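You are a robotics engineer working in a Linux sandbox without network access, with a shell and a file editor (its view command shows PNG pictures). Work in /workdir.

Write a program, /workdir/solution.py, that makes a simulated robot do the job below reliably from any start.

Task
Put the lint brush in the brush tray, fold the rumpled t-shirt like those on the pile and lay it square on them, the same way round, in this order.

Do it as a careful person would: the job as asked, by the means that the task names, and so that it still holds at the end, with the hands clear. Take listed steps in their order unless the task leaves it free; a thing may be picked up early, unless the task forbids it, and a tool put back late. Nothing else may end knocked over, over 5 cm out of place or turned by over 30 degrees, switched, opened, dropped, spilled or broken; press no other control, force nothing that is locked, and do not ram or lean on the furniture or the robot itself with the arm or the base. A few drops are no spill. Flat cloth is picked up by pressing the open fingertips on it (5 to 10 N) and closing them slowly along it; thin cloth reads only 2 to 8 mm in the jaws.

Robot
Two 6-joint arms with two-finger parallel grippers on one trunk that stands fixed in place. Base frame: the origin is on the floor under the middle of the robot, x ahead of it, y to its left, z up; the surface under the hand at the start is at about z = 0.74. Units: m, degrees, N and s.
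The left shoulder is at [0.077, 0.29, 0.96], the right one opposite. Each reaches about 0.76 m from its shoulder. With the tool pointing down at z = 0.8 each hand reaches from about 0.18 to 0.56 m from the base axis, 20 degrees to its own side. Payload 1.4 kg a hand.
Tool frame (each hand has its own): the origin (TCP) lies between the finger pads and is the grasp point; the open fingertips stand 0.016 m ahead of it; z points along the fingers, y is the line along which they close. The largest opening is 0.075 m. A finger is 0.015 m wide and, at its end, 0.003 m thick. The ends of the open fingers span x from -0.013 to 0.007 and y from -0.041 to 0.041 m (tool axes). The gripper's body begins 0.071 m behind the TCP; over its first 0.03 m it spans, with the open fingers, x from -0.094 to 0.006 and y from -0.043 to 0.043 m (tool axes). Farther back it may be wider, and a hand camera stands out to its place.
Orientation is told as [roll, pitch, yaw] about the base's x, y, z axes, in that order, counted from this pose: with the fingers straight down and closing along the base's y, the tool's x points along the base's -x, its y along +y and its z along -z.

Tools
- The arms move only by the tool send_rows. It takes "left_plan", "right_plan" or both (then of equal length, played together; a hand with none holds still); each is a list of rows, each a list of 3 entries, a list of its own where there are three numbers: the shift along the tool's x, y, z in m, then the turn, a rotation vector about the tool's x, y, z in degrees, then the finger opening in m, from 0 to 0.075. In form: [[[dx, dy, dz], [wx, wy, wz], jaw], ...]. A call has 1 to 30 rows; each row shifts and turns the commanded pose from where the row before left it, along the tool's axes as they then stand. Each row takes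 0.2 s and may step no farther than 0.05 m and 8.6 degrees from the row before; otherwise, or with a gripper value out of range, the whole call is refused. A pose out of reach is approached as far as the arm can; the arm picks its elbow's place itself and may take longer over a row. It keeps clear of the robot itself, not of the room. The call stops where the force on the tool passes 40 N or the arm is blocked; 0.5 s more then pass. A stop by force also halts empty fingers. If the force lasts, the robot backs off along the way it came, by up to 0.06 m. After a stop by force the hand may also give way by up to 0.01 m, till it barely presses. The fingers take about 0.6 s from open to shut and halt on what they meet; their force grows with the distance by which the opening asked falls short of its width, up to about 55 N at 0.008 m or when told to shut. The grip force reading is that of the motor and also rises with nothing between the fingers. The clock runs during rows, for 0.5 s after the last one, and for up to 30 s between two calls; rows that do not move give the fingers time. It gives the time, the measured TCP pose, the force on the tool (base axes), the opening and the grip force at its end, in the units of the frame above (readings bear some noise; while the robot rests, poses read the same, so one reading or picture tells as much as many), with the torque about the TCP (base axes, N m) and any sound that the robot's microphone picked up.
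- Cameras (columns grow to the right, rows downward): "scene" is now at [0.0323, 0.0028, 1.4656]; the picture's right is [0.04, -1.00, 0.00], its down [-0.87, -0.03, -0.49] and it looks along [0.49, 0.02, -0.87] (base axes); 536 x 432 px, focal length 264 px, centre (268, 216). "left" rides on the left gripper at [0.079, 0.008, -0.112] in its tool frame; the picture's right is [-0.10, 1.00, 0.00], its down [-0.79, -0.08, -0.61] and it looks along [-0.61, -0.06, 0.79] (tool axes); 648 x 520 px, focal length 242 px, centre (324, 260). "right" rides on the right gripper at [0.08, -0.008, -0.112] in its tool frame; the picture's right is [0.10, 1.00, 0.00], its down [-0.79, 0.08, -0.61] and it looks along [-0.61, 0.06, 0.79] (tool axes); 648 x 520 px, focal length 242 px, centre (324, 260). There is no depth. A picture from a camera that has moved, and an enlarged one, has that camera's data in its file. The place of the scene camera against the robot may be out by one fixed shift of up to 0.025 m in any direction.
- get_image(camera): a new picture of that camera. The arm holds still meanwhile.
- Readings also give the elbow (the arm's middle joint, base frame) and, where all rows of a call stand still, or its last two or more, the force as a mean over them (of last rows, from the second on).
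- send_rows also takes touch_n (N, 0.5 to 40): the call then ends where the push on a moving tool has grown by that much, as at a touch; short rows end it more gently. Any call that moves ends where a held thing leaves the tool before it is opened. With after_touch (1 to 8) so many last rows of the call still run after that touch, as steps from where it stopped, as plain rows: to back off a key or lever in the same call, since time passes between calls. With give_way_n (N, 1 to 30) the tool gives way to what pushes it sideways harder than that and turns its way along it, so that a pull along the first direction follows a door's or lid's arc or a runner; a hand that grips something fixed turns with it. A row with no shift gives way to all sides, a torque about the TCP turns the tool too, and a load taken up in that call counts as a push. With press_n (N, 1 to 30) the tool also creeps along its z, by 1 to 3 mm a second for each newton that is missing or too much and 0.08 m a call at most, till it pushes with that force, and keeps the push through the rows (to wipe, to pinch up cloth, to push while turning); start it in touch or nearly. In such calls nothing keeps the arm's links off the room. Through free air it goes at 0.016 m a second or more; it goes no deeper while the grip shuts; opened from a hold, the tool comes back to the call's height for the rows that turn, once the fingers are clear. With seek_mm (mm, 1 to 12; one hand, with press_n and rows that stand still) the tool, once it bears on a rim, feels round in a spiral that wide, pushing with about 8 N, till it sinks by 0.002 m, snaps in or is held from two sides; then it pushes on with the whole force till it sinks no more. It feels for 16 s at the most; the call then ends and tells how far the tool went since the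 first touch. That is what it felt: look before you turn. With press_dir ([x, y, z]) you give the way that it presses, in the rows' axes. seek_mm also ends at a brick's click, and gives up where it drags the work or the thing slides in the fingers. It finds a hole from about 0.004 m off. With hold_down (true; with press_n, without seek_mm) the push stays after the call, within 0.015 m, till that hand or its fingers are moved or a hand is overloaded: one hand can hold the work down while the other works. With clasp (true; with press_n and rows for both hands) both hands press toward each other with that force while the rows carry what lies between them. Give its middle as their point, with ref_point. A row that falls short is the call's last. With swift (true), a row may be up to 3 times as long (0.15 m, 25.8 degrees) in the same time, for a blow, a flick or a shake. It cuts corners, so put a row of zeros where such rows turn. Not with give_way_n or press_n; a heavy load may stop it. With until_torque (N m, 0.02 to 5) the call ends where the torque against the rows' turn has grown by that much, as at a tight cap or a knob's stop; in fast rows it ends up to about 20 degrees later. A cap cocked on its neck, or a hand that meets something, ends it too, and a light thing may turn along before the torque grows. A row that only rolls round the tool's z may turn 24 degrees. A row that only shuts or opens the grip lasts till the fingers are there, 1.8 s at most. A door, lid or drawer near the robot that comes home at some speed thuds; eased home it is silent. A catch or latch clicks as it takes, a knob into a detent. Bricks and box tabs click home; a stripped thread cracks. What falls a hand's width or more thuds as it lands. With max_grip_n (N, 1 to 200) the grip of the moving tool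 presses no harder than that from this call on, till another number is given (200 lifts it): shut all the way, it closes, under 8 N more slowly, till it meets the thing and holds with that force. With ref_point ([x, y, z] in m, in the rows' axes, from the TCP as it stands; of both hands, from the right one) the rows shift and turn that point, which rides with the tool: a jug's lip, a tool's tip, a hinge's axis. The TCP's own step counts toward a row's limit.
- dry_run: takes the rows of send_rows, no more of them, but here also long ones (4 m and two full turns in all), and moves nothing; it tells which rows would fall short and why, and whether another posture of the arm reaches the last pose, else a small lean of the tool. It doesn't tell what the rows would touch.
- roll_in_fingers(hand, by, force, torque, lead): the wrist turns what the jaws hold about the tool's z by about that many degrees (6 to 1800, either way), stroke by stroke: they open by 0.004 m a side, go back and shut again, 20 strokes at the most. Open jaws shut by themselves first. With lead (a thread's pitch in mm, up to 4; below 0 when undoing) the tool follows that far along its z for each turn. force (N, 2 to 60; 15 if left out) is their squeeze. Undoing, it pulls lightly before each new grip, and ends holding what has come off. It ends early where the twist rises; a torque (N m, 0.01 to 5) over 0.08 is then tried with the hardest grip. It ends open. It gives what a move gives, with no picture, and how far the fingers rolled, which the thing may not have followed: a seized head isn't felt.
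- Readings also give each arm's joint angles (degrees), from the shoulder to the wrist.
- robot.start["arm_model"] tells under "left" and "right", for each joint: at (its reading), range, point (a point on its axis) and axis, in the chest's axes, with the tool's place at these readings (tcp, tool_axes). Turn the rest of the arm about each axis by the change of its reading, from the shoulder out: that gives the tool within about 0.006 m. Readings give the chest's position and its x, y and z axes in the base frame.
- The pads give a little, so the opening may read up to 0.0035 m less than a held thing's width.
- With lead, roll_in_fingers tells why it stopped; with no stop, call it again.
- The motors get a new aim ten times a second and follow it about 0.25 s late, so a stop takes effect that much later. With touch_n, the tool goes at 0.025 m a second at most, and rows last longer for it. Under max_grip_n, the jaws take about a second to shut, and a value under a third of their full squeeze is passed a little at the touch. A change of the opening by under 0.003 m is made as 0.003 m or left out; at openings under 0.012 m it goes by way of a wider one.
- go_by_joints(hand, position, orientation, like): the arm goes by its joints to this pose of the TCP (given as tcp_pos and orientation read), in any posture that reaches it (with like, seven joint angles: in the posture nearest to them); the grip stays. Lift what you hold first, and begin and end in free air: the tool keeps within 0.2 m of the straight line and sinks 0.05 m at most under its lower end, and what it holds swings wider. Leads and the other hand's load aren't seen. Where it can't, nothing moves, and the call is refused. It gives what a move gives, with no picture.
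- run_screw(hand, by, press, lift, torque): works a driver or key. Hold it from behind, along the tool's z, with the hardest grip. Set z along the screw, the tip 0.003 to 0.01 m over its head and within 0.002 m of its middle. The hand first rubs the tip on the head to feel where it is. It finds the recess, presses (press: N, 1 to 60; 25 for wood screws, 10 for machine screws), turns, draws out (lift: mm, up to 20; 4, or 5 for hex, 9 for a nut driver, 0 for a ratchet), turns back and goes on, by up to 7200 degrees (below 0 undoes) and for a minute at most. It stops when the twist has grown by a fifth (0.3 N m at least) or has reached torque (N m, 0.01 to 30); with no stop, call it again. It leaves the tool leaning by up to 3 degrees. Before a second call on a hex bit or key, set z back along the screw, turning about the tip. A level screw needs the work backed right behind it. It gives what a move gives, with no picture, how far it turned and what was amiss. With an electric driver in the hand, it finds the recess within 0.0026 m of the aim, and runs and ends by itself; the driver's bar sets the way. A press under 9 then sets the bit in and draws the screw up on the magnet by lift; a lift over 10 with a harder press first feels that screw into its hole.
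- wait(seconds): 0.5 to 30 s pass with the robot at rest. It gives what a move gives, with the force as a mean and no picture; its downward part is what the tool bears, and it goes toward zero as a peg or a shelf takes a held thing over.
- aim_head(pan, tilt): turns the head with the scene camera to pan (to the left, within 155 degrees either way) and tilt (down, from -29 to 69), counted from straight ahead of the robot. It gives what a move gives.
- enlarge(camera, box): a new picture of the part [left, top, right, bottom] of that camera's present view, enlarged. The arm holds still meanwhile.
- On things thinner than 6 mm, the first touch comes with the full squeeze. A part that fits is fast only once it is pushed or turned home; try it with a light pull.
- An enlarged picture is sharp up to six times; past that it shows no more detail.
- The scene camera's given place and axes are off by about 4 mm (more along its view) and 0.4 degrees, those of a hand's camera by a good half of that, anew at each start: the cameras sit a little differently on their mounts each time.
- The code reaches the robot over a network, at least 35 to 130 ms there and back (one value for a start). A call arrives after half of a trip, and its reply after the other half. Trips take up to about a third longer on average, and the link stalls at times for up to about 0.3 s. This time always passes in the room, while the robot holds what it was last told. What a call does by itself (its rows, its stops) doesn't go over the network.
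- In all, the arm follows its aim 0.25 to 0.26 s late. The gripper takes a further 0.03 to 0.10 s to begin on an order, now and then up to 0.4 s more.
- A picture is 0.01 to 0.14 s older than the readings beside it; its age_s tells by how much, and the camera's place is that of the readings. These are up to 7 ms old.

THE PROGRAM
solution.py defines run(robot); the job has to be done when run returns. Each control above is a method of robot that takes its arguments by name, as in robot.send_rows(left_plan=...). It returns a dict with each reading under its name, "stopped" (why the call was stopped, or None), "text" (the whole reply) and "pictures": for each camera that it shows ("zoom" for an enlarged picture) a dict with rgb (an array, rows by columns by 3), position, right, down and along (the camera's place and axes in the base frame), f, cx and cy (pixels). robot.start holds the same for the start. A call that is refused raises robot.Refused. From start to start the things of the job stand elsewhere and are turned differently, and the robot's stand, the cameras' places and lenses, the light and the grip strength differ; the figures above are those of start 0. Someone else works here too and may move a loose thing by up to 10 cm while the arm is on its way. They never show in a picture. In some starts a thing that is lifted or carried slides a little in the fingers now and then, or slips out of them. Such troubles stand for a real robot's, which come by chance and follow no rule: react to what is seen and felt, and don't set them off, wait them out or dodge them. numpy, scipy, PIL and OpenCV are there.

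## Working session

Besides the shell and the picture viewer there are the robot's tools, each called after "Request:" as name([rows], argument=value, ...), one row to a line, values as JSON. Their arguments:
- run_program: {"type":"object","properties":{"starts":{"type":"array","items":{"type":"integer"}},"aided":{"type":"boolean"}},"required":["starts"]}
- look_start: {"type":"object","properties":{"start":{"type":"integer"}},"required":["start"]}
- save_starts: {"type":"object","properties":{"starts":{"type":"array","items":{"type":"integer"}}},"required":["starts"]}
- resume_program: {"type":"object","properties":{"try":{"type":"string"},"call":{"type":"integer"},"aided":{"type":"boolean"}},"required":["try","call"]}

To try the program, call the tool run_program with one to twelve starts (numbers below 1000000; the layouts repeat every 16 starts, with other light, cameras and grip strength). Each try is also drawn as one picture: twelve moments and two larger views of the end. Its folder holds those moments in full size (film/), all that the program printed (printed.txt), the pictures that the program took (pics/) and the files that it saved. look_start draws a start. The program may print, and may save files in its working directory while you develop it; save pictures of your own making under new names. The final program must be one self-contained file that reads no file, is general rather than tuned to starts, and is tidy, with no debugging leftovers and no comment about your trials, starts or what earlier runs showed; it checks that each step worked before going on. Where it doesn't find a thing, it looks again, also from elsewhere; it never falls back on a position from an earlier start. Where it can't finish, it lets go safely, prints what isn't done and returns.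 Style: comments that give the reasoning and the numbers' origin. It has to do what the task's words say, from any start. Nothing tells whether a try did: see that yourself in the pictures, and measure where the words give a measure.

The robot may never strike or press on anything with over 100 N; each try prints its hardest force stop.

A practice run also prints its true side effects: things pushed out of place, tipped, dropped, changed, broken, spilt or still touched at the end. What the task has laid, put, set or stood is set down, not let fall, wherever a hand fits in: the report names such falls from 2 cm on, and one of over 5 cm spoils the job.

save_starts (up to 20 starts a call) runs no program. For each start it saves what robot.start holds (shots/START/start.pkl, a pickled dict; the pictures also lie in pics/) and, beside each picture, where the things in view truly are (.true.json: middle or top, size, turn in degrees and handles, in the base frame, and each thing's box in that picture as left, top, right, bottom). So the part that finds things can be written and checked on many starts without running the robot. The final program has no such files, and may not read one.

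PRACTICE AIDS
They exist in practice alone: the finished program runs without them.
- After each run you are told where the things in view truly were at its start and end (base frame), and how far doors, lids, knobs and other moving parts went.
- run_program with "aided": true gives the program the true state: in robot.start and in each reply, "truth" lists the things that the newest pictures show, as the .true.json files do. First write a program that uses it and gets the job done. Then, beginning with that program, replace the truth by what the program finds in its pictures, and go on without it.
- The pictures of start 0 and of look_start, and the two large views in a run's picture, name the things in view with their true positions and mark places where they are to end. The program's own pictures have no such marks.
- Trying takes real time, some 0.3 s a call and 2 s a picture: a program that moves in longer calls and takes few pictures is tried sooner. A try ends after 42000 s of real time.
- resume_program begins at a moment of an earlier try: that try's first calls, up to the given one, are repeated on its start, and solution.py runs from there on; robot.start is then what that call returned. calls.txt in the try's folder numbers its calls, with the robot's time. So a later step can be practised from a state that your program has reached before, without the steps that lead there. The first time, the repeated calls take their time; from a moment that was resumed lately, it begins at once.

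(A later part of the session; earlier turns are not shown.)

View /workdir/view/a.png

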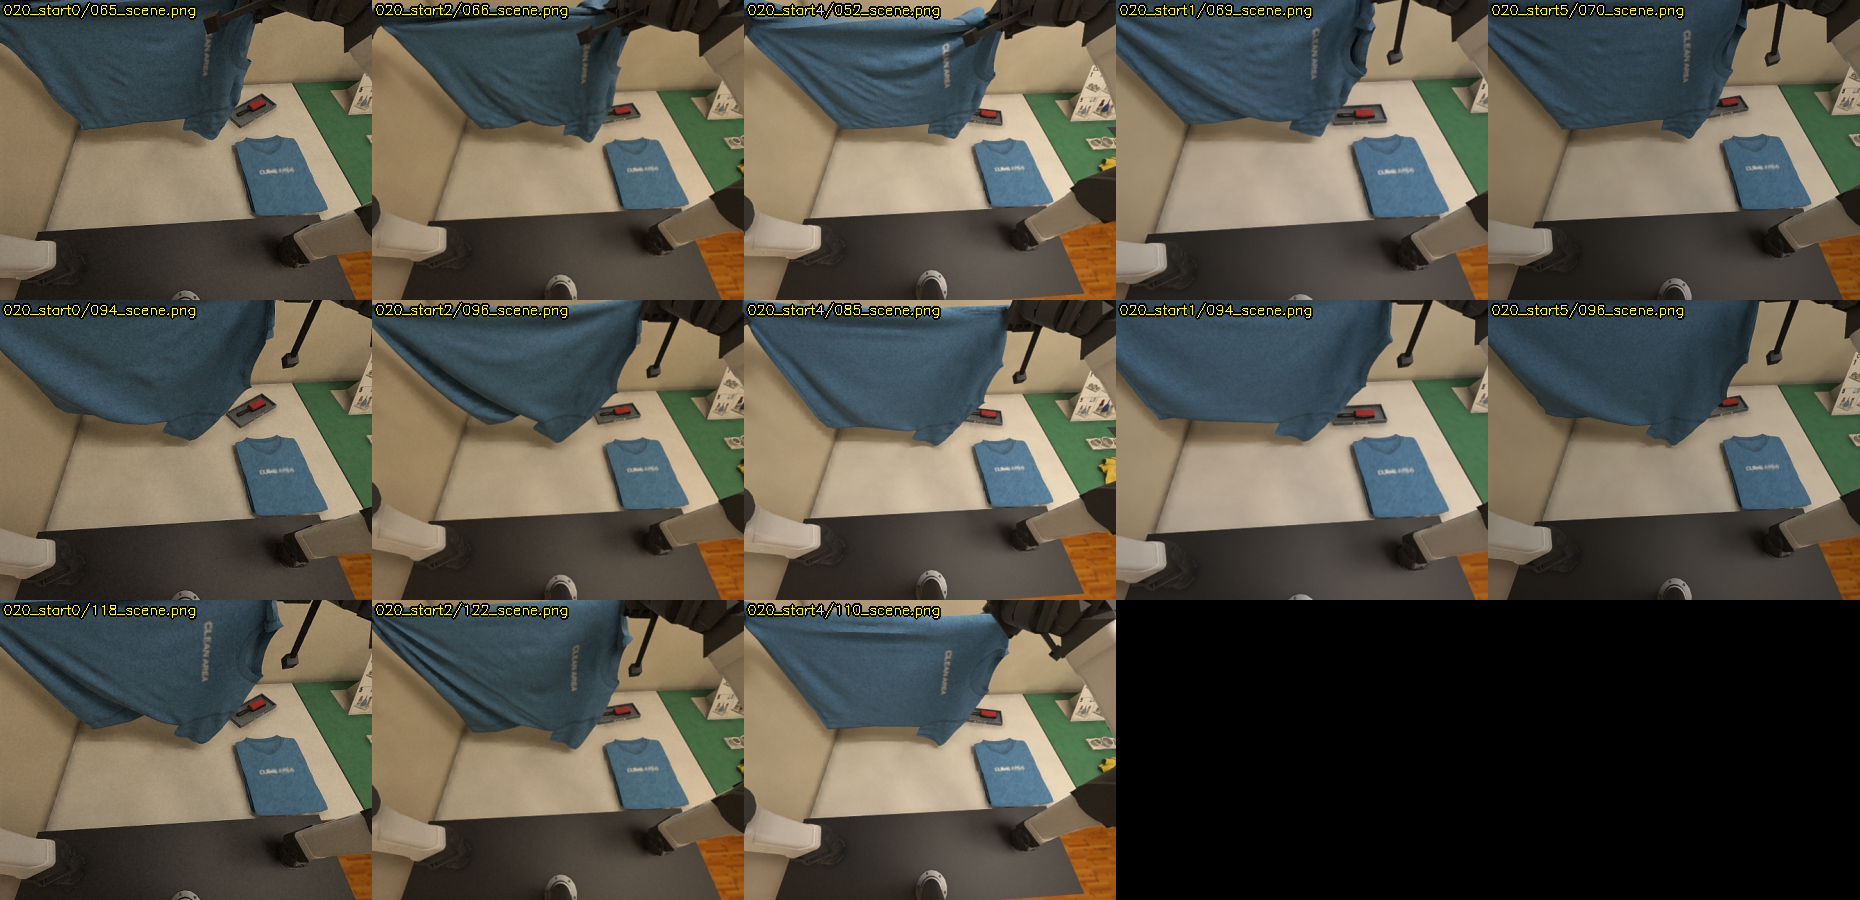

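```bash
cd /workdir && ls && ls dev runs | head -100 && wc -l dev/*.py solution.py && cat solution.py
```

```text
dev
pics
runs
shots
solution.py
start0
view
dev:
__pycache__
base.py
brush.py
clear.py
cloth.py
core.py
dbg.py
fake.py
kin.py
m.py
mont.py
motion.py
old
probe_data.pkl
shape.py
sim.py
sp.py
st.py
stage.py
t1.py
top.py
v.py
zs.py

runs:
002_start0
003_start0
004_start0
005_start0
005_start1
005_start2
005_start3
005_start4
005_start5
005_start6
005_start7
006_start0
006_start4
006_start5
007_start0
007_start1
007_start2
007_start3
007_start4
007_start5
008_start0
008_start1
008_start2
008_start3
008_start4
008_start5
009_start0
009_start1
009_start2
009_start3
009_start4
009_start5
010_start0
010_start1
010_start2
010_start3
010_start4
010_start5
011_start2
012_start2
013_start22
013_start38
013_start54
013_start6
013_start70
013_start86
014_start2
015_start22
015_start38
015_start54
015_start6
015_start70
015_start86
016_start0
016_start1
016_start2
016_start3
016_start4
016_start5
017_start1
018_start0
018_start1
018_start2
018_start3
018_start4
018_start5
019_start0
019_start1
019_start2
020_start0
020_start1
020_start2
020_start3
020_start4
   79 dev/base.py
  150 dev/brush.py
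   27 dev/clear.py
  237 dev/cloth.py
  238 dev/core.py
   34 dev/dbg.py
   34 dev/fake.py
   46 dev/kin.py
    5 dev/m.py
   17 dev/mont.py
  175 dev/motion.py
  129 dev/shape.py
   32 dev/sim.py
   14 dev/sp.py
   18 dev/st.py
   16 dev/stage.py
   18 dev/t1.py
   23 dev/top.py
   10 dev/v.py
    6 dev/zs.py
   16 solution.py
 1324 total
import sys;sys.path.insert(0,'/workdir/dev')
from cloth import *
import dbg,traceback
def run(robot):
    n=dbg.which(robot)%6;robot=dbg.Spy(robot);b=Body(robot);b.face_table();b.park()
    try:
        stow_brush(b);dbg.state(b,'brush')
        pile=Pile(b.look());b.pile=pile
        spread(b,pile,from_tip=[.18,.18,.16,.16,.19,.19][n],band_yaw=[-70,125][n%2]);dbg.state(b,'down')
        turn_over(b,pile);dbg.state(b,'up')
        turn_over(b,pile,line_yaws=[(0,0),(0,0),(0,0),(-20,-60),(-20,50),(0,20)][n]);dbg.state(b,'flat')
        fold_far(b,pile);dbg.state(b,'strip')
        fold_over(b,pile);dbg.state(b,'packet')
        stack(b,pile);dbg.state(b,'done')
    except Exception as e: print(repr(e),traceback.format_exc().split('\n')[-6:-3]);return
    b.look();b.look((.16,.62,-.6,-.2))
```

```bash
cd /workdir && cat dev/core.py
```

```text
import cv2
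import numpy as np
from scipy.spatial.transform import Rotation

HANDS = ("left", "right")
TABLE = 0.74
TIP = 0.016
DOWN = np.diag([-1.0, 1.0, -1.0])
UP = np.array([0.0, 0.0, 1.0])


class Trouble(Exception):
    pass


def unit(v):
    v = np.asarray(v, float)
    return v / np.linalg.norm(v)


def heading(deg):
    return np.array([np.cos(np.radians(deg)), np.sin(np.radians(deg))])


def bearing(v):
    return float(np.degrees(np.arctan2(v[1], v[0])))


def wrap(deg, period=360.0):
    return (deg + period / 2) % period - period / 2


def at(xy, z):
    return np.array([xy[0], xy[1], z], float)


def spin(rotvec):
    return cv2.Rodrigues(np.asarray(rotvec, float))[0]


def tilt(lean, toward):
    """The turn that swings downward fingers by so many degrees toward a bearing."""
    dx, dy = heading(toward)
    return spin(np.radians(lean) * np.array([dy, -dx, 0.0]))


def attitude(yaw, lean=0.0, toward=0.0):
    """Fingers down, turned by yaw, then leaned so that they point toward a bearing."""
    return tilt(lean, toward) @ spin(np.radians(yaw) * UP) @ DOWN


class Reach:
    """Closed-form joint angles of one arm, with its sizes taken from the robot's arm model."""

    def __init__(self, model, chest):
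        point = np.array(model["point"]) + chest
        axes = np.array(model["tool_axes"]).T
        self.base = point[0, :2]
        self.shoulder = np.array([np.linalg.norm(point[1, :2] - self.base), point[1, 2]])
        self.upper = np.linalg.norm(point[3] - point[1])
        self.fore = np.linalg.norm(point[4] - point[3])
        wrist = point[6] + axes[:, 2] * ((point[5] - point[6]) @ axes[:, 2])
        self.neck = np.linalg.norm(wrist - point[4])
        self.tool = axes.T @ (np.array(model["tcp"]) + chest - wrist)
        self.limit = np.array(model["range"])[4:]
        self.bend0 = model["at"][4] - wrap(self._slope(point[4] - point[3]) - self._slope(wrist - point[4], point[4] - point[3]))

    @staticmethod
    def _slope(v, outward=None):
        outward = unit((v if outward is None else outward)[:2])
        return bearing([v[:2] @ outward, v[2]])

    def solve(self, p, R):
        """Stretch left in the arm (m) and the three wrist angles."""
        wrist = p - R @ self.tool
        out = at(unit(wrist[:2] - self.base), 0)
        side = np.cross(UP, out)
        z = R[:, 2]
        u = unit([z @ out, z[2]])
        v = np.array([np.linalg.norm(wrist[:2] - self.base), wrist[2]]) - self.neck * u - self.shoulder
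        d = np.linalg.norm(v)
        cos = (d * d + self.fore ** 2 - self.upper ** 2) / (2 * d * self.fore)
        fore = bearing(v) - np.degrees(np.arccos(np.clip(cos, -1, 1)))
        bend = wrap(fore - bearing(u) + self.bend0)
        swing = 90 + np.degrees(np.arcsin(np.clip(z @ side, -1, 1)))
        axis5 = -u[1] * out + u[0] * UP
        roll = np.degrees(np.arctan2(axis5 @ R[:, 1], -axis5 @ R[:, 0]))
        return self.upper + self.fore - d, np.array([bend, swing, roll]), d

    def slack(self, tip, R):
        """Stretch left in the arm with the fingertips at this pose; below zero it is out of reach."""
        slack, q, d = self.solve(tip - TIP * R[:, 2], R)
        inside = d > 0.13 and np.all(q > self.limit[:, 0] + 4) and np.all(q < self.limit[:, 1] - 4)
        return slack if inside else -1.0

    def toward(self, p):
        return bearing(p[:2] - self.base)

    def leaned(self, tip, R, lean):
        return tilt(lean, self.toward(tip)) @ R

    def lean(self, tip, R):
        """Least outward lean that reaches the pose with stretch to spare, else the best one."""
        spare = np.clip(0.012 + 0.3 * (tip[2] - 0.82), 0.012, 0.045)
        best = -1.0, 0
        for lean in range(0, 121, 3):
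            slack = self.slack(tip, self.leaned(tip, R, lean))
            if slack >= spare:
                return lean
            if slack > best[0] + 0.001:
                best = slack, lean
        return best[1]


def project(pic, points):
    d = np.asarray(points, float) - pic["position"]
    depth = d @ pic["along"]
    return np.stack([pic["cx"] + pic["f"] * (d @ pic["right"]) / depth,
                     pic["cy"] + pic["f"] * (d @ pic["down"]) / depth], -1)


class Plan:
    """The scene picture redrawn as seen from straight above, for things at height z."""
    CELL = 0.002

    def __init__(self, pic, z, area):
        self.pic, self.z, self.area = pic, z, area
        x0, x1, y0, y1 = area
        self.origin = np.array([x1, y1])
        rows, cols = np.mgrid[:round((x1 - x0) / self.CELL), :round((y1 - y0) / self.CELL)]
        self.xy = self.origin - self.CELL * np.stack([rows, cols], -1)
        uv = project(pic, np.dstack([self.xy, np.full(rows.shape, z)])).astype(np.float32) - 0.5
        h, w = pic["rgb"].shape[:2]
        self.seen = (uv[..., 0] >= 0) & (uv[..., 0] <= w - 1) & (uv[..., 1] >= 0) & (uv[..., 1] <= h - 1)
        self.rgb = cv2.remap(np.ascontiguousarray(pic["rgb"]), uv[..., 0], uv[..., 1], cv2.INTER_LINEAR)
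        rgb = cv2.GaussianBlur(self.rgb.astype(np.float32), (0, 0), 0.8) + 4
        grey = rgb.mean(-1)
        table = np.median(rgb[self.seen & (grey >= np.percentile(grey[self.seen], 70))], axis=0)
        r, g, b = np.moveaxis(np.log(rgb / table), -1, 0)
        self.light = np.exp((r + g + b) / 3)
        self.blueness = b - r
        self.redness = r - (g + b) / 2
        self.blue = self.seen & (b - r > 0.28) & (b - g > 0.03)
        self.red = self.seen & (self.redness > 0.55)

    def cell(self, xy):
        return (self.origin - np.asarray(xy)[..., :2]) / self.CELL

    def lift(self, xy, z):
        """Where a point drawn at xy really is if it lies at height z."""
        eye = np.asarray(self.pic["position"])
        return eye[:2] + (np.asarray(xy) - eye[:2]) * (eye[2] - z) / (eye[2] - self.z)


def disc(radius):
    n = 2 * round(radius / Plan.CELL) + 1
    return cv2.getStructuringElement(cv2.MORPH_ELLIPSE, (n, n))


def opened(mask, radius):
    return cv2.morphologyEx(mask.astype(np.uint8), cv2.MORPH_OPEN, disc(radius)) > 0


def closed(mask, radius):
    return cv2.morphologyEx(mask.astype(np.uint8), cv2.MORPH_CLOSE, disc(radius)) > 0


def grown(mask, radius):
    return cv2.dilate(mask.astype(np.uint8), disc(radius)) > 0


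def blobs(mask, least):
    n, labels, stats, _ = cv2.connectedComponentsWithStats(mask.astype(np.uint8))
    order = np.argsort(-stats[1:, cv2.CC_STAT_AREA]) + 1
    return [labels == i for i in order if stats[i, cv2.CC_STAT_AREA] * Plan.CELL ** 2 >= least]


def filled(mask):
    contours, _ = cv2.findContours(mask.astype(np.uint8), cv2.RETR_EXTERNAL, cv2.CHAIN_APPROX_NONE)
    return cv2.drawContours(np.zeros(mask.shape, np.uint8), contours, -1, 1, -1) > 0


def box_of(points):
    """Middle, bearing of the long side, length and width of the tightest rectangle."""
    middle, (a, b), angle = cv2.minAreaRect((points * 1000).astype(np.float32))
    if a < b:
        a, b, angle = b, a, angle + 90
    return np.array(middle) / 1000, wrap(angle, 180), a / 1000, b / 1000


BRUSH_TOP = 0.025
PAD_LENGTH = 0.091
PAD_TO_MIDDLE = 0.044


def find_pad(plan):
    """Middle, bearing and length of the brush's red pad, as drawn in the plan."""
    for pad in blobs(opened(plan.red, 0.004), 0.0008):
        centre, yaw, length, width = box_of(plan.xy[pad])
        if 0.06 < length < 0.16 and width < 0.085:
            return centre, yaw, length
    return None


def find_brush(plan):
    """Middle of the brush and the bearing from its handle to its head."""
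    dark = plan.seen & (plan.light < 0.3) & ~plan.blue & ~plan.red
    pad = find_pad(plan)
    if pad:
        centre, yaw = plan.lift(pad[0], TABLE + BRUSH_TOP), pad[1]
        rel = plan.lift(plan.xy[dark], TABLE + BRUSH_TOP / 2) - centre
        along, beside = rel @ heading(yaw), np.abs(rel @ heading(yaw + 90))
        handle = along[(np.abs(along) > 0.06) & (np.abs(along) < 0.14) & (beside < 0.018)]
        if len(handle) > 60:
            yaw = wrap(yaw + 180) if np.median(handle) > 0 else yaw
            return centre - PAD_TO_MIDDLE * heading(yaw), yaw
    # Pad down or on its side the brush is a dark bar, wider at the head.
    for blob in blobs(opened(closed(dark | plan.red, 0.004), 0.005), 0.003):
        points = plan.lift(plan.xy[blob], TABLE + BRUSH_TOP / 2)
        middle, yaw, length, width = box_of(points)
        if 0.16 < length < 0.23 and 0.025 < width < 0.075:
            return middle, yaw if (points.mean(0) - middle) @ heading(yaw) > 0 else wrap(yaw + 180)
    return None


TRAY_RIM = 0.024


def find_tray(plan):
    """Middle, bearing, length and width of the shallow grey tray."""
    around = cv2.GaussianBlur(cv2.dilate(cv2.medianBlur(plan.light, 5), np.ones((71, 71), np.uint8)), (0, 0), 10)
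    dull = plan.seen & (plan.light < 0.72 * around) & ~grown(plan.blue, 0.004)
    for blob in blobs(opened(filled(closed(dull, 0.004)), 0.012), 0.015):
        middle, yaw, length, width = box_of(plan.lift(plan.xy[blob], TABLE + TRAY_RIM / 2))
        full = blob.sum() * Plan.CELL ** 2 / (length * width)
        if 0.2 < length < 0.34 and 0.08 < width < 0.18 and full > 0.8 and abs(np.median(plan.redness[blob])) < 0.4:
            return middle, yaw, length, width
    return None
```

```bash
cd /workdir && cat dev/motion.py
```

```text
from core import *

OPEN = 0.075
WORK = (0.18, 0.94, -0.66, 0.49)


class Body:
    """The robot, moved by fingertip poses in the base frame."""

    def __init__(self, robot):
        self.robot = robot
        self.now = robot.start
        self.reach = {h: Reach(robot.start["arm_model"][h], robot.start["chest position"]) for h in HANDS}
        self.aim = {h: self.pose(h) for h in HANDS}
        self.jaw = {h: min(OPEN, self.width(h)) for h in HANDS}
        self.offset = {h: np.zeros(2) for h in HANDS}

    def pose(self, hand):
        R = Rotation.from_euler("xyz", self.now[hand + "_orientation"], degrees=True).as_matrix() @ DOWN
        return np.array(self.now[hand + "_tcp_pos"]) + TIP * R[:, 2], R

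    def width(self, hand):
        return self.now[hand + "_width"]

    def play(self, tracks, **options):
        count = len(next(iter(tracks.values())))
        for first in range(0, count, 30):
            plans = {}
            for hand, track in tracks.items():
                p, R = self.aim[hand]
                rows = []
                for p2, R2, jaw in track[first:first + 30]:
                    shift = R.T @ (p2 - p - TIP * (R2[:, 2] - R[:, 2]))
                    turn = Rotation.from_matrix(R.T @ R2).as_rotvec(degrees=True)
                    rows.append([shift.tolist(), turn.tolist(), float(np.clip(jaw, 0, OPEN))])
                    p, R = p2, R2
                plans[hand + "_plan"] = rows
            self.now = self.robot.send_rows(**plans, **options)
            short = any("out of reach" in key for key in self.now)
            for hand, track in tracks.items():
                p, R, self.jaw[hand] = track[first:first + 30][-1]
                self.aim[hand] = self.pose(hand) if self.now["stopped"] or short else (p, R)
            if self.now["stopped"] or short:
                return False
        return True

    def tracks(self, ways, step):
        """Rows through each hand's waypoints (position, attitude, jaw; None keeps the value)."""
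        last = {h: (*self.aim[h], self.jaw[h]) for h in ways}
        tracks = {h: [] for h in ways}
        for k in range(len(next(iter(ways.values())))):
            goal = {h: [old if new is None else new for new, old in zip(ways[h][k], last[h])] for h in ways}
            spins = {h: Rotation.from_matrix(last[h][1].T @ goal[h][1]).as_rotvec() for h in ways}
            size = step[k] if isinstance(step, list) else step
            n = max(max(np.linalg.norm(goal[h][0] - last[h][0]) / size, np.degrees(np.linalg.norm(spins[h])) / 8.4) for h in ways)
            n = max(1, int(np.ceil(n - 1e-6)))
            for h in ways:
                p, R, jaw = last[h]
                tracks[h] += [(p + (goal[h][0] - p) * s, R @ spin(spins[h] * s), jaw + (goal[h][2] - jaw) * s)
                              for s in np.arange(1, n + 1) / n]
                last[h] = tracks[h][-1]
        return tracks

    def go(self, ways, step=0.045, rest=0, **options):
        """Move through waypoints, leaning the fingers outward wherever the reach asks for it."""
        tracks = self.tracks({h: way if isinstance(way, list) else [way] for h, way in ways.items()}, step)
        for h, track in tracks.items():
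            reach = self.reach[h]
            leans = np.array([reach.lean(p, R) for p, R, _ in track])
            rows = np.arange(len(track))
            leans = (leans - 5 * np.abs(rows[:, None] - rows)).max(1)
            tracks[h] = [(p, reach.leaned(p, R, lean), jaw) for (p, R, jaw), lean in zip(track, leans)]
        return self.play({h: track + track[-1:] * rest for h, track in self.tracks(tracks, 0.047).items()}, **options)

    def must(self, ways, **how):
        if not self.go(ways, **how):
            raise Trouble(self.now["stopped"] or "a pose was out of reach")

    def settle(self, goals, within=0.003, tries=3):
        """The soft joints stop short of the aim; shift the aim by what is missing."""
        for _ in range(tries):
            miss = {h: goal - self.pose(h)[0] for h, goal in goals.items()}
            miss = {h: m for h, m in miss.items() if np.abs(m).max() >= within}
            if not miss or not self.play({h: [(self.aim[h][0] + np.clip(0.8 * m, -0.015, 0.015), self.aim[h][1], self.jaw[h])] for h, m in miss.items()}):
                break

    def jaws(self, hands, openings, **options):
        return self.play({h: [(*self.aim[h], jaw) for jaw in openings] for h in hands}, **options)

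    def park(self, hands=HANDS):
        homes = {"left": (np.array([0.2, 0.33, 1.005]), attitude(0, 15), OPEN),
                 "right": (np.array([0.18, -0.48, 0.985]), attitude(-50, 10, -50), OPEN)}
        self.go({h: [(homes[h][0] + [0.1, 0, -0.02], *homes[h][1:]), homes[h]] for h in hands})

    def give_up_hold(self):
        """Lower whatever is still held, let go and draw both hands back."""
        holding = [h for h in HANDS if self.jaw[h] < 0.005 and self.width(h) > 0.001]
        if holding:
            self.go({h: (at(np.maximum(self.aim[h][0][:2], [0.27, -1]), TABLE + 0.012), None, None) for h in holding}, step=0.02)
        self.jaws(HANDS, [0.045])
        low = [h for h in HANDS if self.aim[h][0][2] < 0.9]
        if low:
            self.go({h: (at(np.maximum(self.aim[h][0][:2], [0.27, -1]), 0.91), None, None) for h in low})
        for h in sorted(HANDS, key=lambda h: abs(self.aim[h][0][1] - self.reach[h].base[1])):
            self.park([h])

    def face_table(self):
        self.now = self.robot.aim_head(pan=-3, tilt=57)
        self.view = self.robot.get_image(camera="scene")["pictures"]["scene"]

    def look(self, area=WORK):
        """Plan of the table from an enlarged scene picture that just covers it."""
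        corners = [(x, y, TABLE) for x in area[:2] for y in area[2:]]
        uv = project(self.view, corners)
        h, w = self.view["rgb"].shape[:2]
        box = np.r_[np.clip(uv.min(0) - 4, 0, [w, h]), np.clip(uv.max(0) + 4, 0, [w, h])]
        pic = self.robot.enlarge(camera="scene", box=[int(v) for v in box])["pictures"]["zoom"]
        return Plan(dict(pic, position=pic["position"] + np.array([0.004, 0.001, -0.013])), TABLE + 0.005, area)

    def glance(self, hand, xy, z=TABLE + 0.005, size=0.12):
        pic = self.robot.get_image(camera=hand)["pictures"][hand]
        return Plan(pic, z, (xy[0] - size, xy[0] + size, xy[1] - size, xy[1] + size))

    def level(self, hand, xy, yaw, surface=TABLE, least=0):
        """An attitude that reaches the spot with both fingertips equally low: it leans only about the closing line."""
        reach = self.reach[hand]
        if np.cos(np.radians(yaw)) > 0.5 and xy[0] < 0.275:
            return attitude(yaw, min(22, 400 * (0.275 - xy[0])), yaw + 180)
        toward = yaw if abs(wrap(yaw - reach.toward(xy))) < 90 else yaw + 180
        options = [attitude(yaw, lean, toward) for lean in range(least, 57, 2)]
        slack = [min(reach.slack(at(xy, surface + 0.05), R), 0.014) for R in options]
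        return options[int(np.argmax(slack))]

    def hover(self, grips, z=TABLE + 0.045):
        """Bring the hands over their spots, well clear of the platform that the arms stand on."""
        ways = {}
        for h, (xy, R, opening) in grips.items():
            p = self.aim[h][0]
            ways[h] = [(np.array([max(p[0], 0.3, xy[0] - 0.05), p[1], min(p[2], 0.95)]), None, opening),
                       (np.array([max(xy[0] - 0.01, 0.25), xy[1], z + 0.06]), R, None), (at(xy, z), R, None)]
        self.must(ways)

    def pinch(self, spots, surface=TABLE, force=6):
        """Press the hovering, open fingertips on the cloth and close them. Returns the hands that got nothing."""
        above = {}
        for h, xy in spots.items():
            R = self.aim[h][1]
            above[h] = at(xy - 0.025 * R[:2, 2], surface + 0.022 + abs(R[2, 1]) * self.jaw[h] / 2)
        self.play(self.tracks({h: [(above[h] + self.aim[h][0] - self.pose(h)[0], None, None)] for h in spots}, 0.03))
        self.settle(above, tries=2)
        self.play(self.tracks({h: [(self.aim[h][0] - 0.024 * UP, None, None)] for h in spots}, 0.013))
        down = unit(sum(-self.aim[h][1][2] for h in spots))
        shut = [0, 0, 0, 0, 0.3, 0.55, 0.8, 1, 1, 1]
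        self.play({h: [(self.aim[h][0] - 0.0002 * (i + 1) * UP, self.aim[h][1], 0 if s == 1 else self.jaw[h] + s / 0.8 * (0.014 - self.jaw[h]))
                       for i, s in enumerate(shut)] for h in spots}, press_n=force, press_dir=down.tolist(), max_grip_n=35)
        self.play(self.tracks({h: [(self.aim[h][0] + 0.07 * UP, None, 0)] for h in spots}, 0.035))
        low = [h for h in spots if self.pose(h)[0][2] < surface + 0.012]
        if low:
            self.play({h: [(self.aim[h][0] + 0.03 * UP, self.aim[h][1], 0)] for h in low})
        for h in spots:
            p, R = self.aim[h]
            crept = R @ down
            self.aim[h] = p + crept * (self.pose(h)[0][2] + 0.003 - p[2]) / crept[2], R
        return [h for h in spots if self.width(h) < 0.001]

    def release(self, sweeps, opening=0.025):
        """Open, brush the edge that stood in the jaws flat by the given sweep, and draw back."""
        ways = {}
        for h, sweep in sweeps.items():
            p, R = self.aim[h]
            away = unit(UP - R[:, 2])
            swept = p + at(sweep, 0.002)
            ways[h] = [(p + 0.0005 * UP, R, opening), (p + 0.001 * UP, R, opening), (swept, R, opening),
                       (swept + 0.04 * away, R, opening), (swept + 0.09 * away, R, opening)]
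        self.go(ways, step=[0.02, 0.02, 0.012, 0.02, 0.045])
```

```bash
cd /workdir && cat dev/cloth.py
```

```text
from shape import *

LENGTH, BODY, WIDTH = 0.677, 0.5, 0.286
FLAP = (BODY - WIDTH) / 2


def take(body, plan, pile, grips, surface=TABLE, force=6):
    """grips: hand -> (xy, yaw, opening). Each hand checks its spot with its own camera, then pinches."""
    todo, spots = list(grips), {}
    for attempt in range(3):
        over = {}
        for h in todo:
            xy, yaw, opening, *least = grips[h]
            xy = np.maximum(xy + body.offset[h], [0.222, -1])
            over[h] = xy, body.level(h, xy, yaw, surface, *least), opening
        if attempt:
            body.must({h: (at(xy, surface + 0.05), R, opening) for h, (xy, R, opening) in over.items()})
        else:
            body.hover(over, surface + 0.05)
        for h in todo:
            shift, wrong = sight(plan, body.glance(h, over[h][0], plan.z), pile, body.offset[h])
            body.robot.log('sight', h, grips[h][0].round(3), shift.round(3), round(wrong, 3))
            if not attempt and wrong < 0.04:
                body.offset[h] = shift
            if wrong > 0.1 or attempt:
                shift = body.offset[h]
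            spots[h] = np.maximum(grips[h][0] + shift, [0.22, -1])
        todo = body.pinch({h: spots[h] for h in todo}, surface, force + 2 * attempt)
        if not todo:
            return spots
    raise Trouble("the fingers got no cloth")


class Line:
    """The shirt held along y between both hands, as on a clothes line."""

    def __init__(self, body, span, yaws, left=0.425):
        self.body, self.span, self.yaws, self.left = body, span, yaws, left

    def move(self, path, step=0.04, rest=0, **how):
        """path: x, z and how much shorter than the taut span the line is there."""
        ways = {h: [] for h in HANDS}
        for x, z, ease in path:
            pitch = np.clip(220 * (z - 0.95), 0, 75) - np.clip(200 * (0.34 - x), 0, 20)
            for h, y in (("left", self.left), ("right", self.left - self.span + ease)):
                ways[h].append((np.array([x, y, z]), tilt(pitch, 0) @ attitude(self.yaws[h]), None))
        self.last = path[-1]
        self.body.must(ways, step=step, rest=rest, **how)

    def measured(self):
        return self.body.pose("left")[0][1] - self.body.pose("right")[0][1]

    def tighten(self, lag):
        """Draw the hands apart till the cloth holds them back by this much more than the joints' friction does."""
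        free = self.span - self.measured()
        for _ in range(7):
            self.span += 0.02
            self.move([self.last], step=0.02, rest=1)
            held = self.span - self.measured() - free
            self.body.robot.log('span', round(self.span, 3), round(free, 3), round(held, 3))
            if held > lag - 0.004:
                break
        self.span += lag - held


def lay(body, line, lag=0.018, near=0.235, out=0.7, mid=0.62, top=1.32):
    line.move([(0.52, top - 0.05, 0.03), (0.52, top, 0)], rest=1)
    line.tighten(lag)
    body.robot.get_image(camera="scene")
    line.move([(0.5, top + 0.01, 0), (out, top - 0.02, 0), (mid, 1.13, 0.005), (near + 0.09, 0.85, lag), (near, 0.785, lag + 0.015), (near, 0.752, lag + 0.02)],
              step=[0.02, 0.047, 0.047, 0.04, 0.03, 0.02])
    body.release({"left": 0.008 * Y, "right": -0.008 * Y})
    body.park()


def spread(body, pile, from_tip=0.18, inset=0.012, hem_in=0.06, band_yaw=-70, **how):
    plan = body.look()
    plan = Plan(plan.pic, TABLE + 0.025, plan.area)
    mask = shirt_mask(plan, pile.mask)
    edge = outline(plan, mask)
    tip = edge[np.argmax(edge @ [0.6, 1])]
    shoulder = ends_of_line(plan, mask, tip - from_tip * Y, X)[1] - inset * X
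    for attempt in range(3):
        spot = shoulder + body.offset["right"] - 0.015 * attempt * X
        R = attitude(band_yaw)
        body.hover({"right": (spot, R, 0.055)}, TABLE + 0.06)
        body.glance("right", spot)
        if not body.pinch({"right": spot}, force=4):
            break
    else:
        raise Trouble("the fingers got no cloth")
    body.must({"right": [(at(shoulder + [0.02, 0.0], 0.83), None, None), (np.array([0.6, -0.13, 0.87]), attitude(band_yaw * 0.8), None)]})
    plan = body.look()
    mask = shirt_mask(plan, pile.mask)
    edge = outline(plan, mask)
    corner = edge[np.argmax(edge @ [-1, 1])]
    hem = ends_of_line(plan, mask, corner - hem_in * Y, X)[0] + 0.008 * X
    take(body, plan, pile, {"left": (hem, 50, 0.05)})
    line = Line(body, 0.55, {"left": -20, "right": -75 if band_yaw < 60 else 10})
    body.must({"left": (np.array([0.38, 0.3, 0.95]), attitude(15), None), "right": (np.array([0.56, -0.14, 0.97]), attitude(line.yaws["right"]), None)})
    lay(body, line, **how)


def turn_over(body, pile, right_yaw=15, line_yaws=(0, 0), **how):
    plan = body.look()
    mask = shirt_mask(plan, pile.mask)
    side = FarSide(plan, mask)
    inward = side.inward - 0.075 if abs(side.inward - 0.167) < 0.025 else FLAP - 0.012
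    shoulder = side.shoulder(inward)
    hem = ends_of_line(plan, mask, side.point - inward * side.across, side.axis)[1]
    turned = bearing(side.across)
    body.robot.log('turn', 'area', round(mask.sum() * Plan.CELL ** 2, 4), side.collar, *np.round([side.sharp, side.inward, side.length, turned], 3), hem, shoulder)
    take(body, plan, pile, {"left": (hem - 0.007 * side.axis, turned, 0.042), "right": (shoulder + 0.007 * side.axis, turned + right_yaw, 0.042)})
    line = Line(body, np.linalg.norm(hem - shoulder) - 0.07, dict(zip(HANDS, line_yaws)))
    line.move([(0.53, 0.93, 0.01)])
    lay(body, line, **how)


def arch(start, end, tuck, bulge=0.25, count=8):
    """Path of a folded edge: it hangs straight down from the fingers while the cloth peels off and settles."""
    half = np.linalg.norm(end - start) / 2 + tuck
    path = []
    for t in np.linspace(-1, 1, count + 1)[1:]:
        q = np.array([t, 1 - abs(t)])
        q += bulge * (unit(q) - q)
        path.append(at((start + end) / 2 + q[0] * (end - start) / 2, TABLE + 0.01 + 0.005 * (t + 1) + 0.92 * half * q[1]))
    return path


def fold_far(body, pile, width=WIDTH, bulge=0.25):
    plan = body.look()
    mask = shirt_mask(plan, pile.mask)
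    edge = outline(plan, mask)
    low, high = np.percentile(edge[:, 1], [1, 99])
    point, axis = side_line(plan, mask, np.linspace(low + 0.06, high - 0.05, 25), 0)
    across = np.array([axis[1], -axis[0]])
    collar = find_collar(edge, -axis)
    corner, tip = (edge[np.argmax(edge @ d)] for d in (across + axis, across - 0.5 * axis))
    top = walk(edge, int(np.argmax(edge @ (across - 0.5 * axis))), int(np.argmax(edge @ -axis)))
    top = top[np.linalg.norm(top - tip, axis=1) > 0.022]
    top = top[top[:, 0] < 0.68]
    body.robot.log('far', point.round(3), round(bearing(axis), 1), 'collar', collar and [round((c - point) @ across, 3) for c in collar[:2]], 'corner', corner, 'tip', tip, top[0])
    grips = {"left": (corner - 0.016 * across - 0.006 * axis, 5, 0.045), "right": (top[0] + 0.006 * axis, 22, 0.04)}
    spots = take(body, plan, pile, grips)
    ways, sweeps = {}, {}
    for h, out in (("left", axis), ("right", -axis)):
        beyond = (grips[h][0] - point) @ across - width - 0.004
        end = spots[h] - 2 * beyond * across - 0.008 * out
        ways[h] = [(p, tilt(15 * (1 - k / 3.5), 0) @ attitude(grips[h][1] * (1 - k / 7)), None) for k, p in enumerate(arch(spots[h], end, 0, bulge))]
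        sweeps[h] = -0.015 * across
    body.must({h: way[1:] for h, way in ways.items()}, step=0.025)
    body.release(sweeps)
    body.park()


def strip_of(plan, mask):
    edge = outline(plan, mask)
    low, high = np.percentile(edge[:, 1], [1, 99])
    ys = np.linspace(low + 0.05, high - 0.04, 25)
    (near, a), (far, b) = side_line(plan, mask, ys, 0), side_line(plan, mask, ys, 1)
    axis = unit(a + b)
    return edge, (near, a), (far, b), axis, np.array([axis[1], -axis[0]])


def fold_over(body, pile, overlap=0.033, high=1.115):
    plan = body.look()
    mask = shirt_mask(plan, pile.mask)
    edge, near, far, axis, across = strip_of(plan, mask)
    ends = {"left": ends_of_line(plan, mask, near[0] + 0.025 * across, near[1]), "right": ends_of_line(plan, mask, far[0] - 0.025 * across, far[1])}
    body.robot.log('strip', round(bearing(near[1]), 1), round(bearing(far[1]), 1), round((far[0] - near[0]) @ across, 3), ends)
    spots = take(body, plan, pile, {"left": (ends["left"][0] + 0.008 * axis, bearing(across) - 10, 0.042)})
    body.must({"left": (None, tilt(42, -90) @ tilt(12, 180) @ attitude(-10), None)})
    spots.update(take(body, plan, pile, {"right": (ends["right"][0] + 0.008 * axis, bearing(across) + 20, 0.042)}))
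    length = np.mean([np.linalg.norm(b - a) for a, b in ends.values()])
    span = np.linalg.norm(spots["right"] - spots["left"]) + 0.006
    x = {"left": max(0.235, spots["left"][0])}
    x["right"] = x["left"] + span

    def go(stops, step, **how):
        body.must({h: [(np.array([x[h], y if np.isscalar(y) else y[h], z]), tilt(lean, 90) @ attitude(0, back, 180) if h == "left" else attitude(20, 25, 90), None)
                       for y, z, lean, back in stops] for h in HANDS}, step=step, **how)

    start = np.mean([s[1] for s in spots.values()])
    hem = start + length - (high - TABLE) + 0.03
    go([(start, 0.86, -40, 12), (start, high, -45, 0), (start + 0.02, high - 0.005, -40, 0), (hem - 0.08, 0.85, -10, 15)], 0.04, rest=1)
    land = {}
    for h in HANDS:
        near_plan = body.glance(h, (x[h], hem), size=0.15)
        seen = near_plan.xy[opened(near_plan.blue, 0.004) & (np.abs(near_plan.xy[..., 0] - x[h] - (0.03 if h == "left" else -0.03)) < 0.025)]
        land[h] = (np.percentile(seen[:, 1], 99.5) if len(seen) else hem) + overlap - 0.02
    body.robot.log('hem', round(hem, 3), land)
    body.robot.get_image(camera="scene")
    go([({h: land[h] - 0.03 for h in HANDS}, 0.8, -5, 15), (land, 0.775, 0, 15), (land, 0.758, 0, 15)], 0.025)
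    body.release({h: 0.022 * Y for h in HANDS})
    body.park()


def stack(body, pile, below=0.055, near=0.19):
    plan = body.look()
    plan = Plan(plan.pic, TABLE + 0.012, plan.area)
    mask = shirt_mask(plan, pile.mask)
    edge, left, right, axis, across = strip_of(plan, mask)
    grips, hang = {}, []
    for h, (point, direction), inward, yaw in (("left", left, across, -90), ("right", right, -across, 90)):
        fold, shoulder = ends_of_line(plan, mask, point + 0.02 * inward, direction)
        side = ends_of_line(plan, mask, shoulder - below * axis, inward)[0]
        grips[h] = side + 0.004 * inward, bearing(across) + yaw, 0.05, 22 if h == "left" else 8
        hang.append((side - fold) @ axis)
    body.robot.log('packet', round(bearing(axis), 1), round((right[0] - left[0]) @ across, 3), np.round(hang, 3), round(np.ptp(edge @ axis), 3), grips)
    spots = take(body, plan, pile, grips, surface=TABLE + 0.003)
    carry(body, pile, spots, np.mean(hang), near)


def carry(body, pile, spots, hang, near):
    span = np.linalg.norm(spots["right"] - spots["left"]) - 0.02
    mid = (spots["left"] + spots["right"]) / 2
    first = bearing(spots["right"] - spots["left"])

    def go(stops, step, **how):
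        ways = {h: [] for h in HANDS}
        for xy, z, turn in stops:
            for h, sign, yaw in (("left", -1, -90 + turn * 75 / 90), ("right", 1, 90 + turn)):
                ways[h].append((at(np.array(xy) + sign * span / 2 * heading(turn), z), attitude(yaw, 22 if h == "left" else 0, yaw), None))
        body.must(ways, step=step, **how)

    y = pile.middle[1]
    high = PILE_TOP + hang + 0.035
    go([(mid - [0, 0.04], 0.87, first), (mid - [0, 0.14], 1.0, -10), ((0.34, -0.2), high, -45), ((0.3, y), high, -90), ((near + 0.01, y), high, -90)], 0.035, rest=2)
    body.robot.get_image(camera="scene")
    body.robot.get_image(camera="right")
    end = np.percentile(pile.edge[:, 0], 3) + hang
    go([((near, y), high - 0.03, -90), ((near + 0.04, y), high - 0.065, -90), ((end - 0.035, y), PILE_TOP + 0.09, -90), ((end, y), PILE_TOP + 0.05, -90), ((end, y), PILE_TOP + 0.015, -90)], 0.025)
    body.robot.get_image(camera="scene")
    body.robot.get_image(camera="right")
    body.release({"left": 0.03 * heading(126), "right": -0.025 * Y}, opening=0.03)
    body.go({"left": (np.array([0.3, 0.0, 0.98]), attitude(-45), None)})
    body.park()
```

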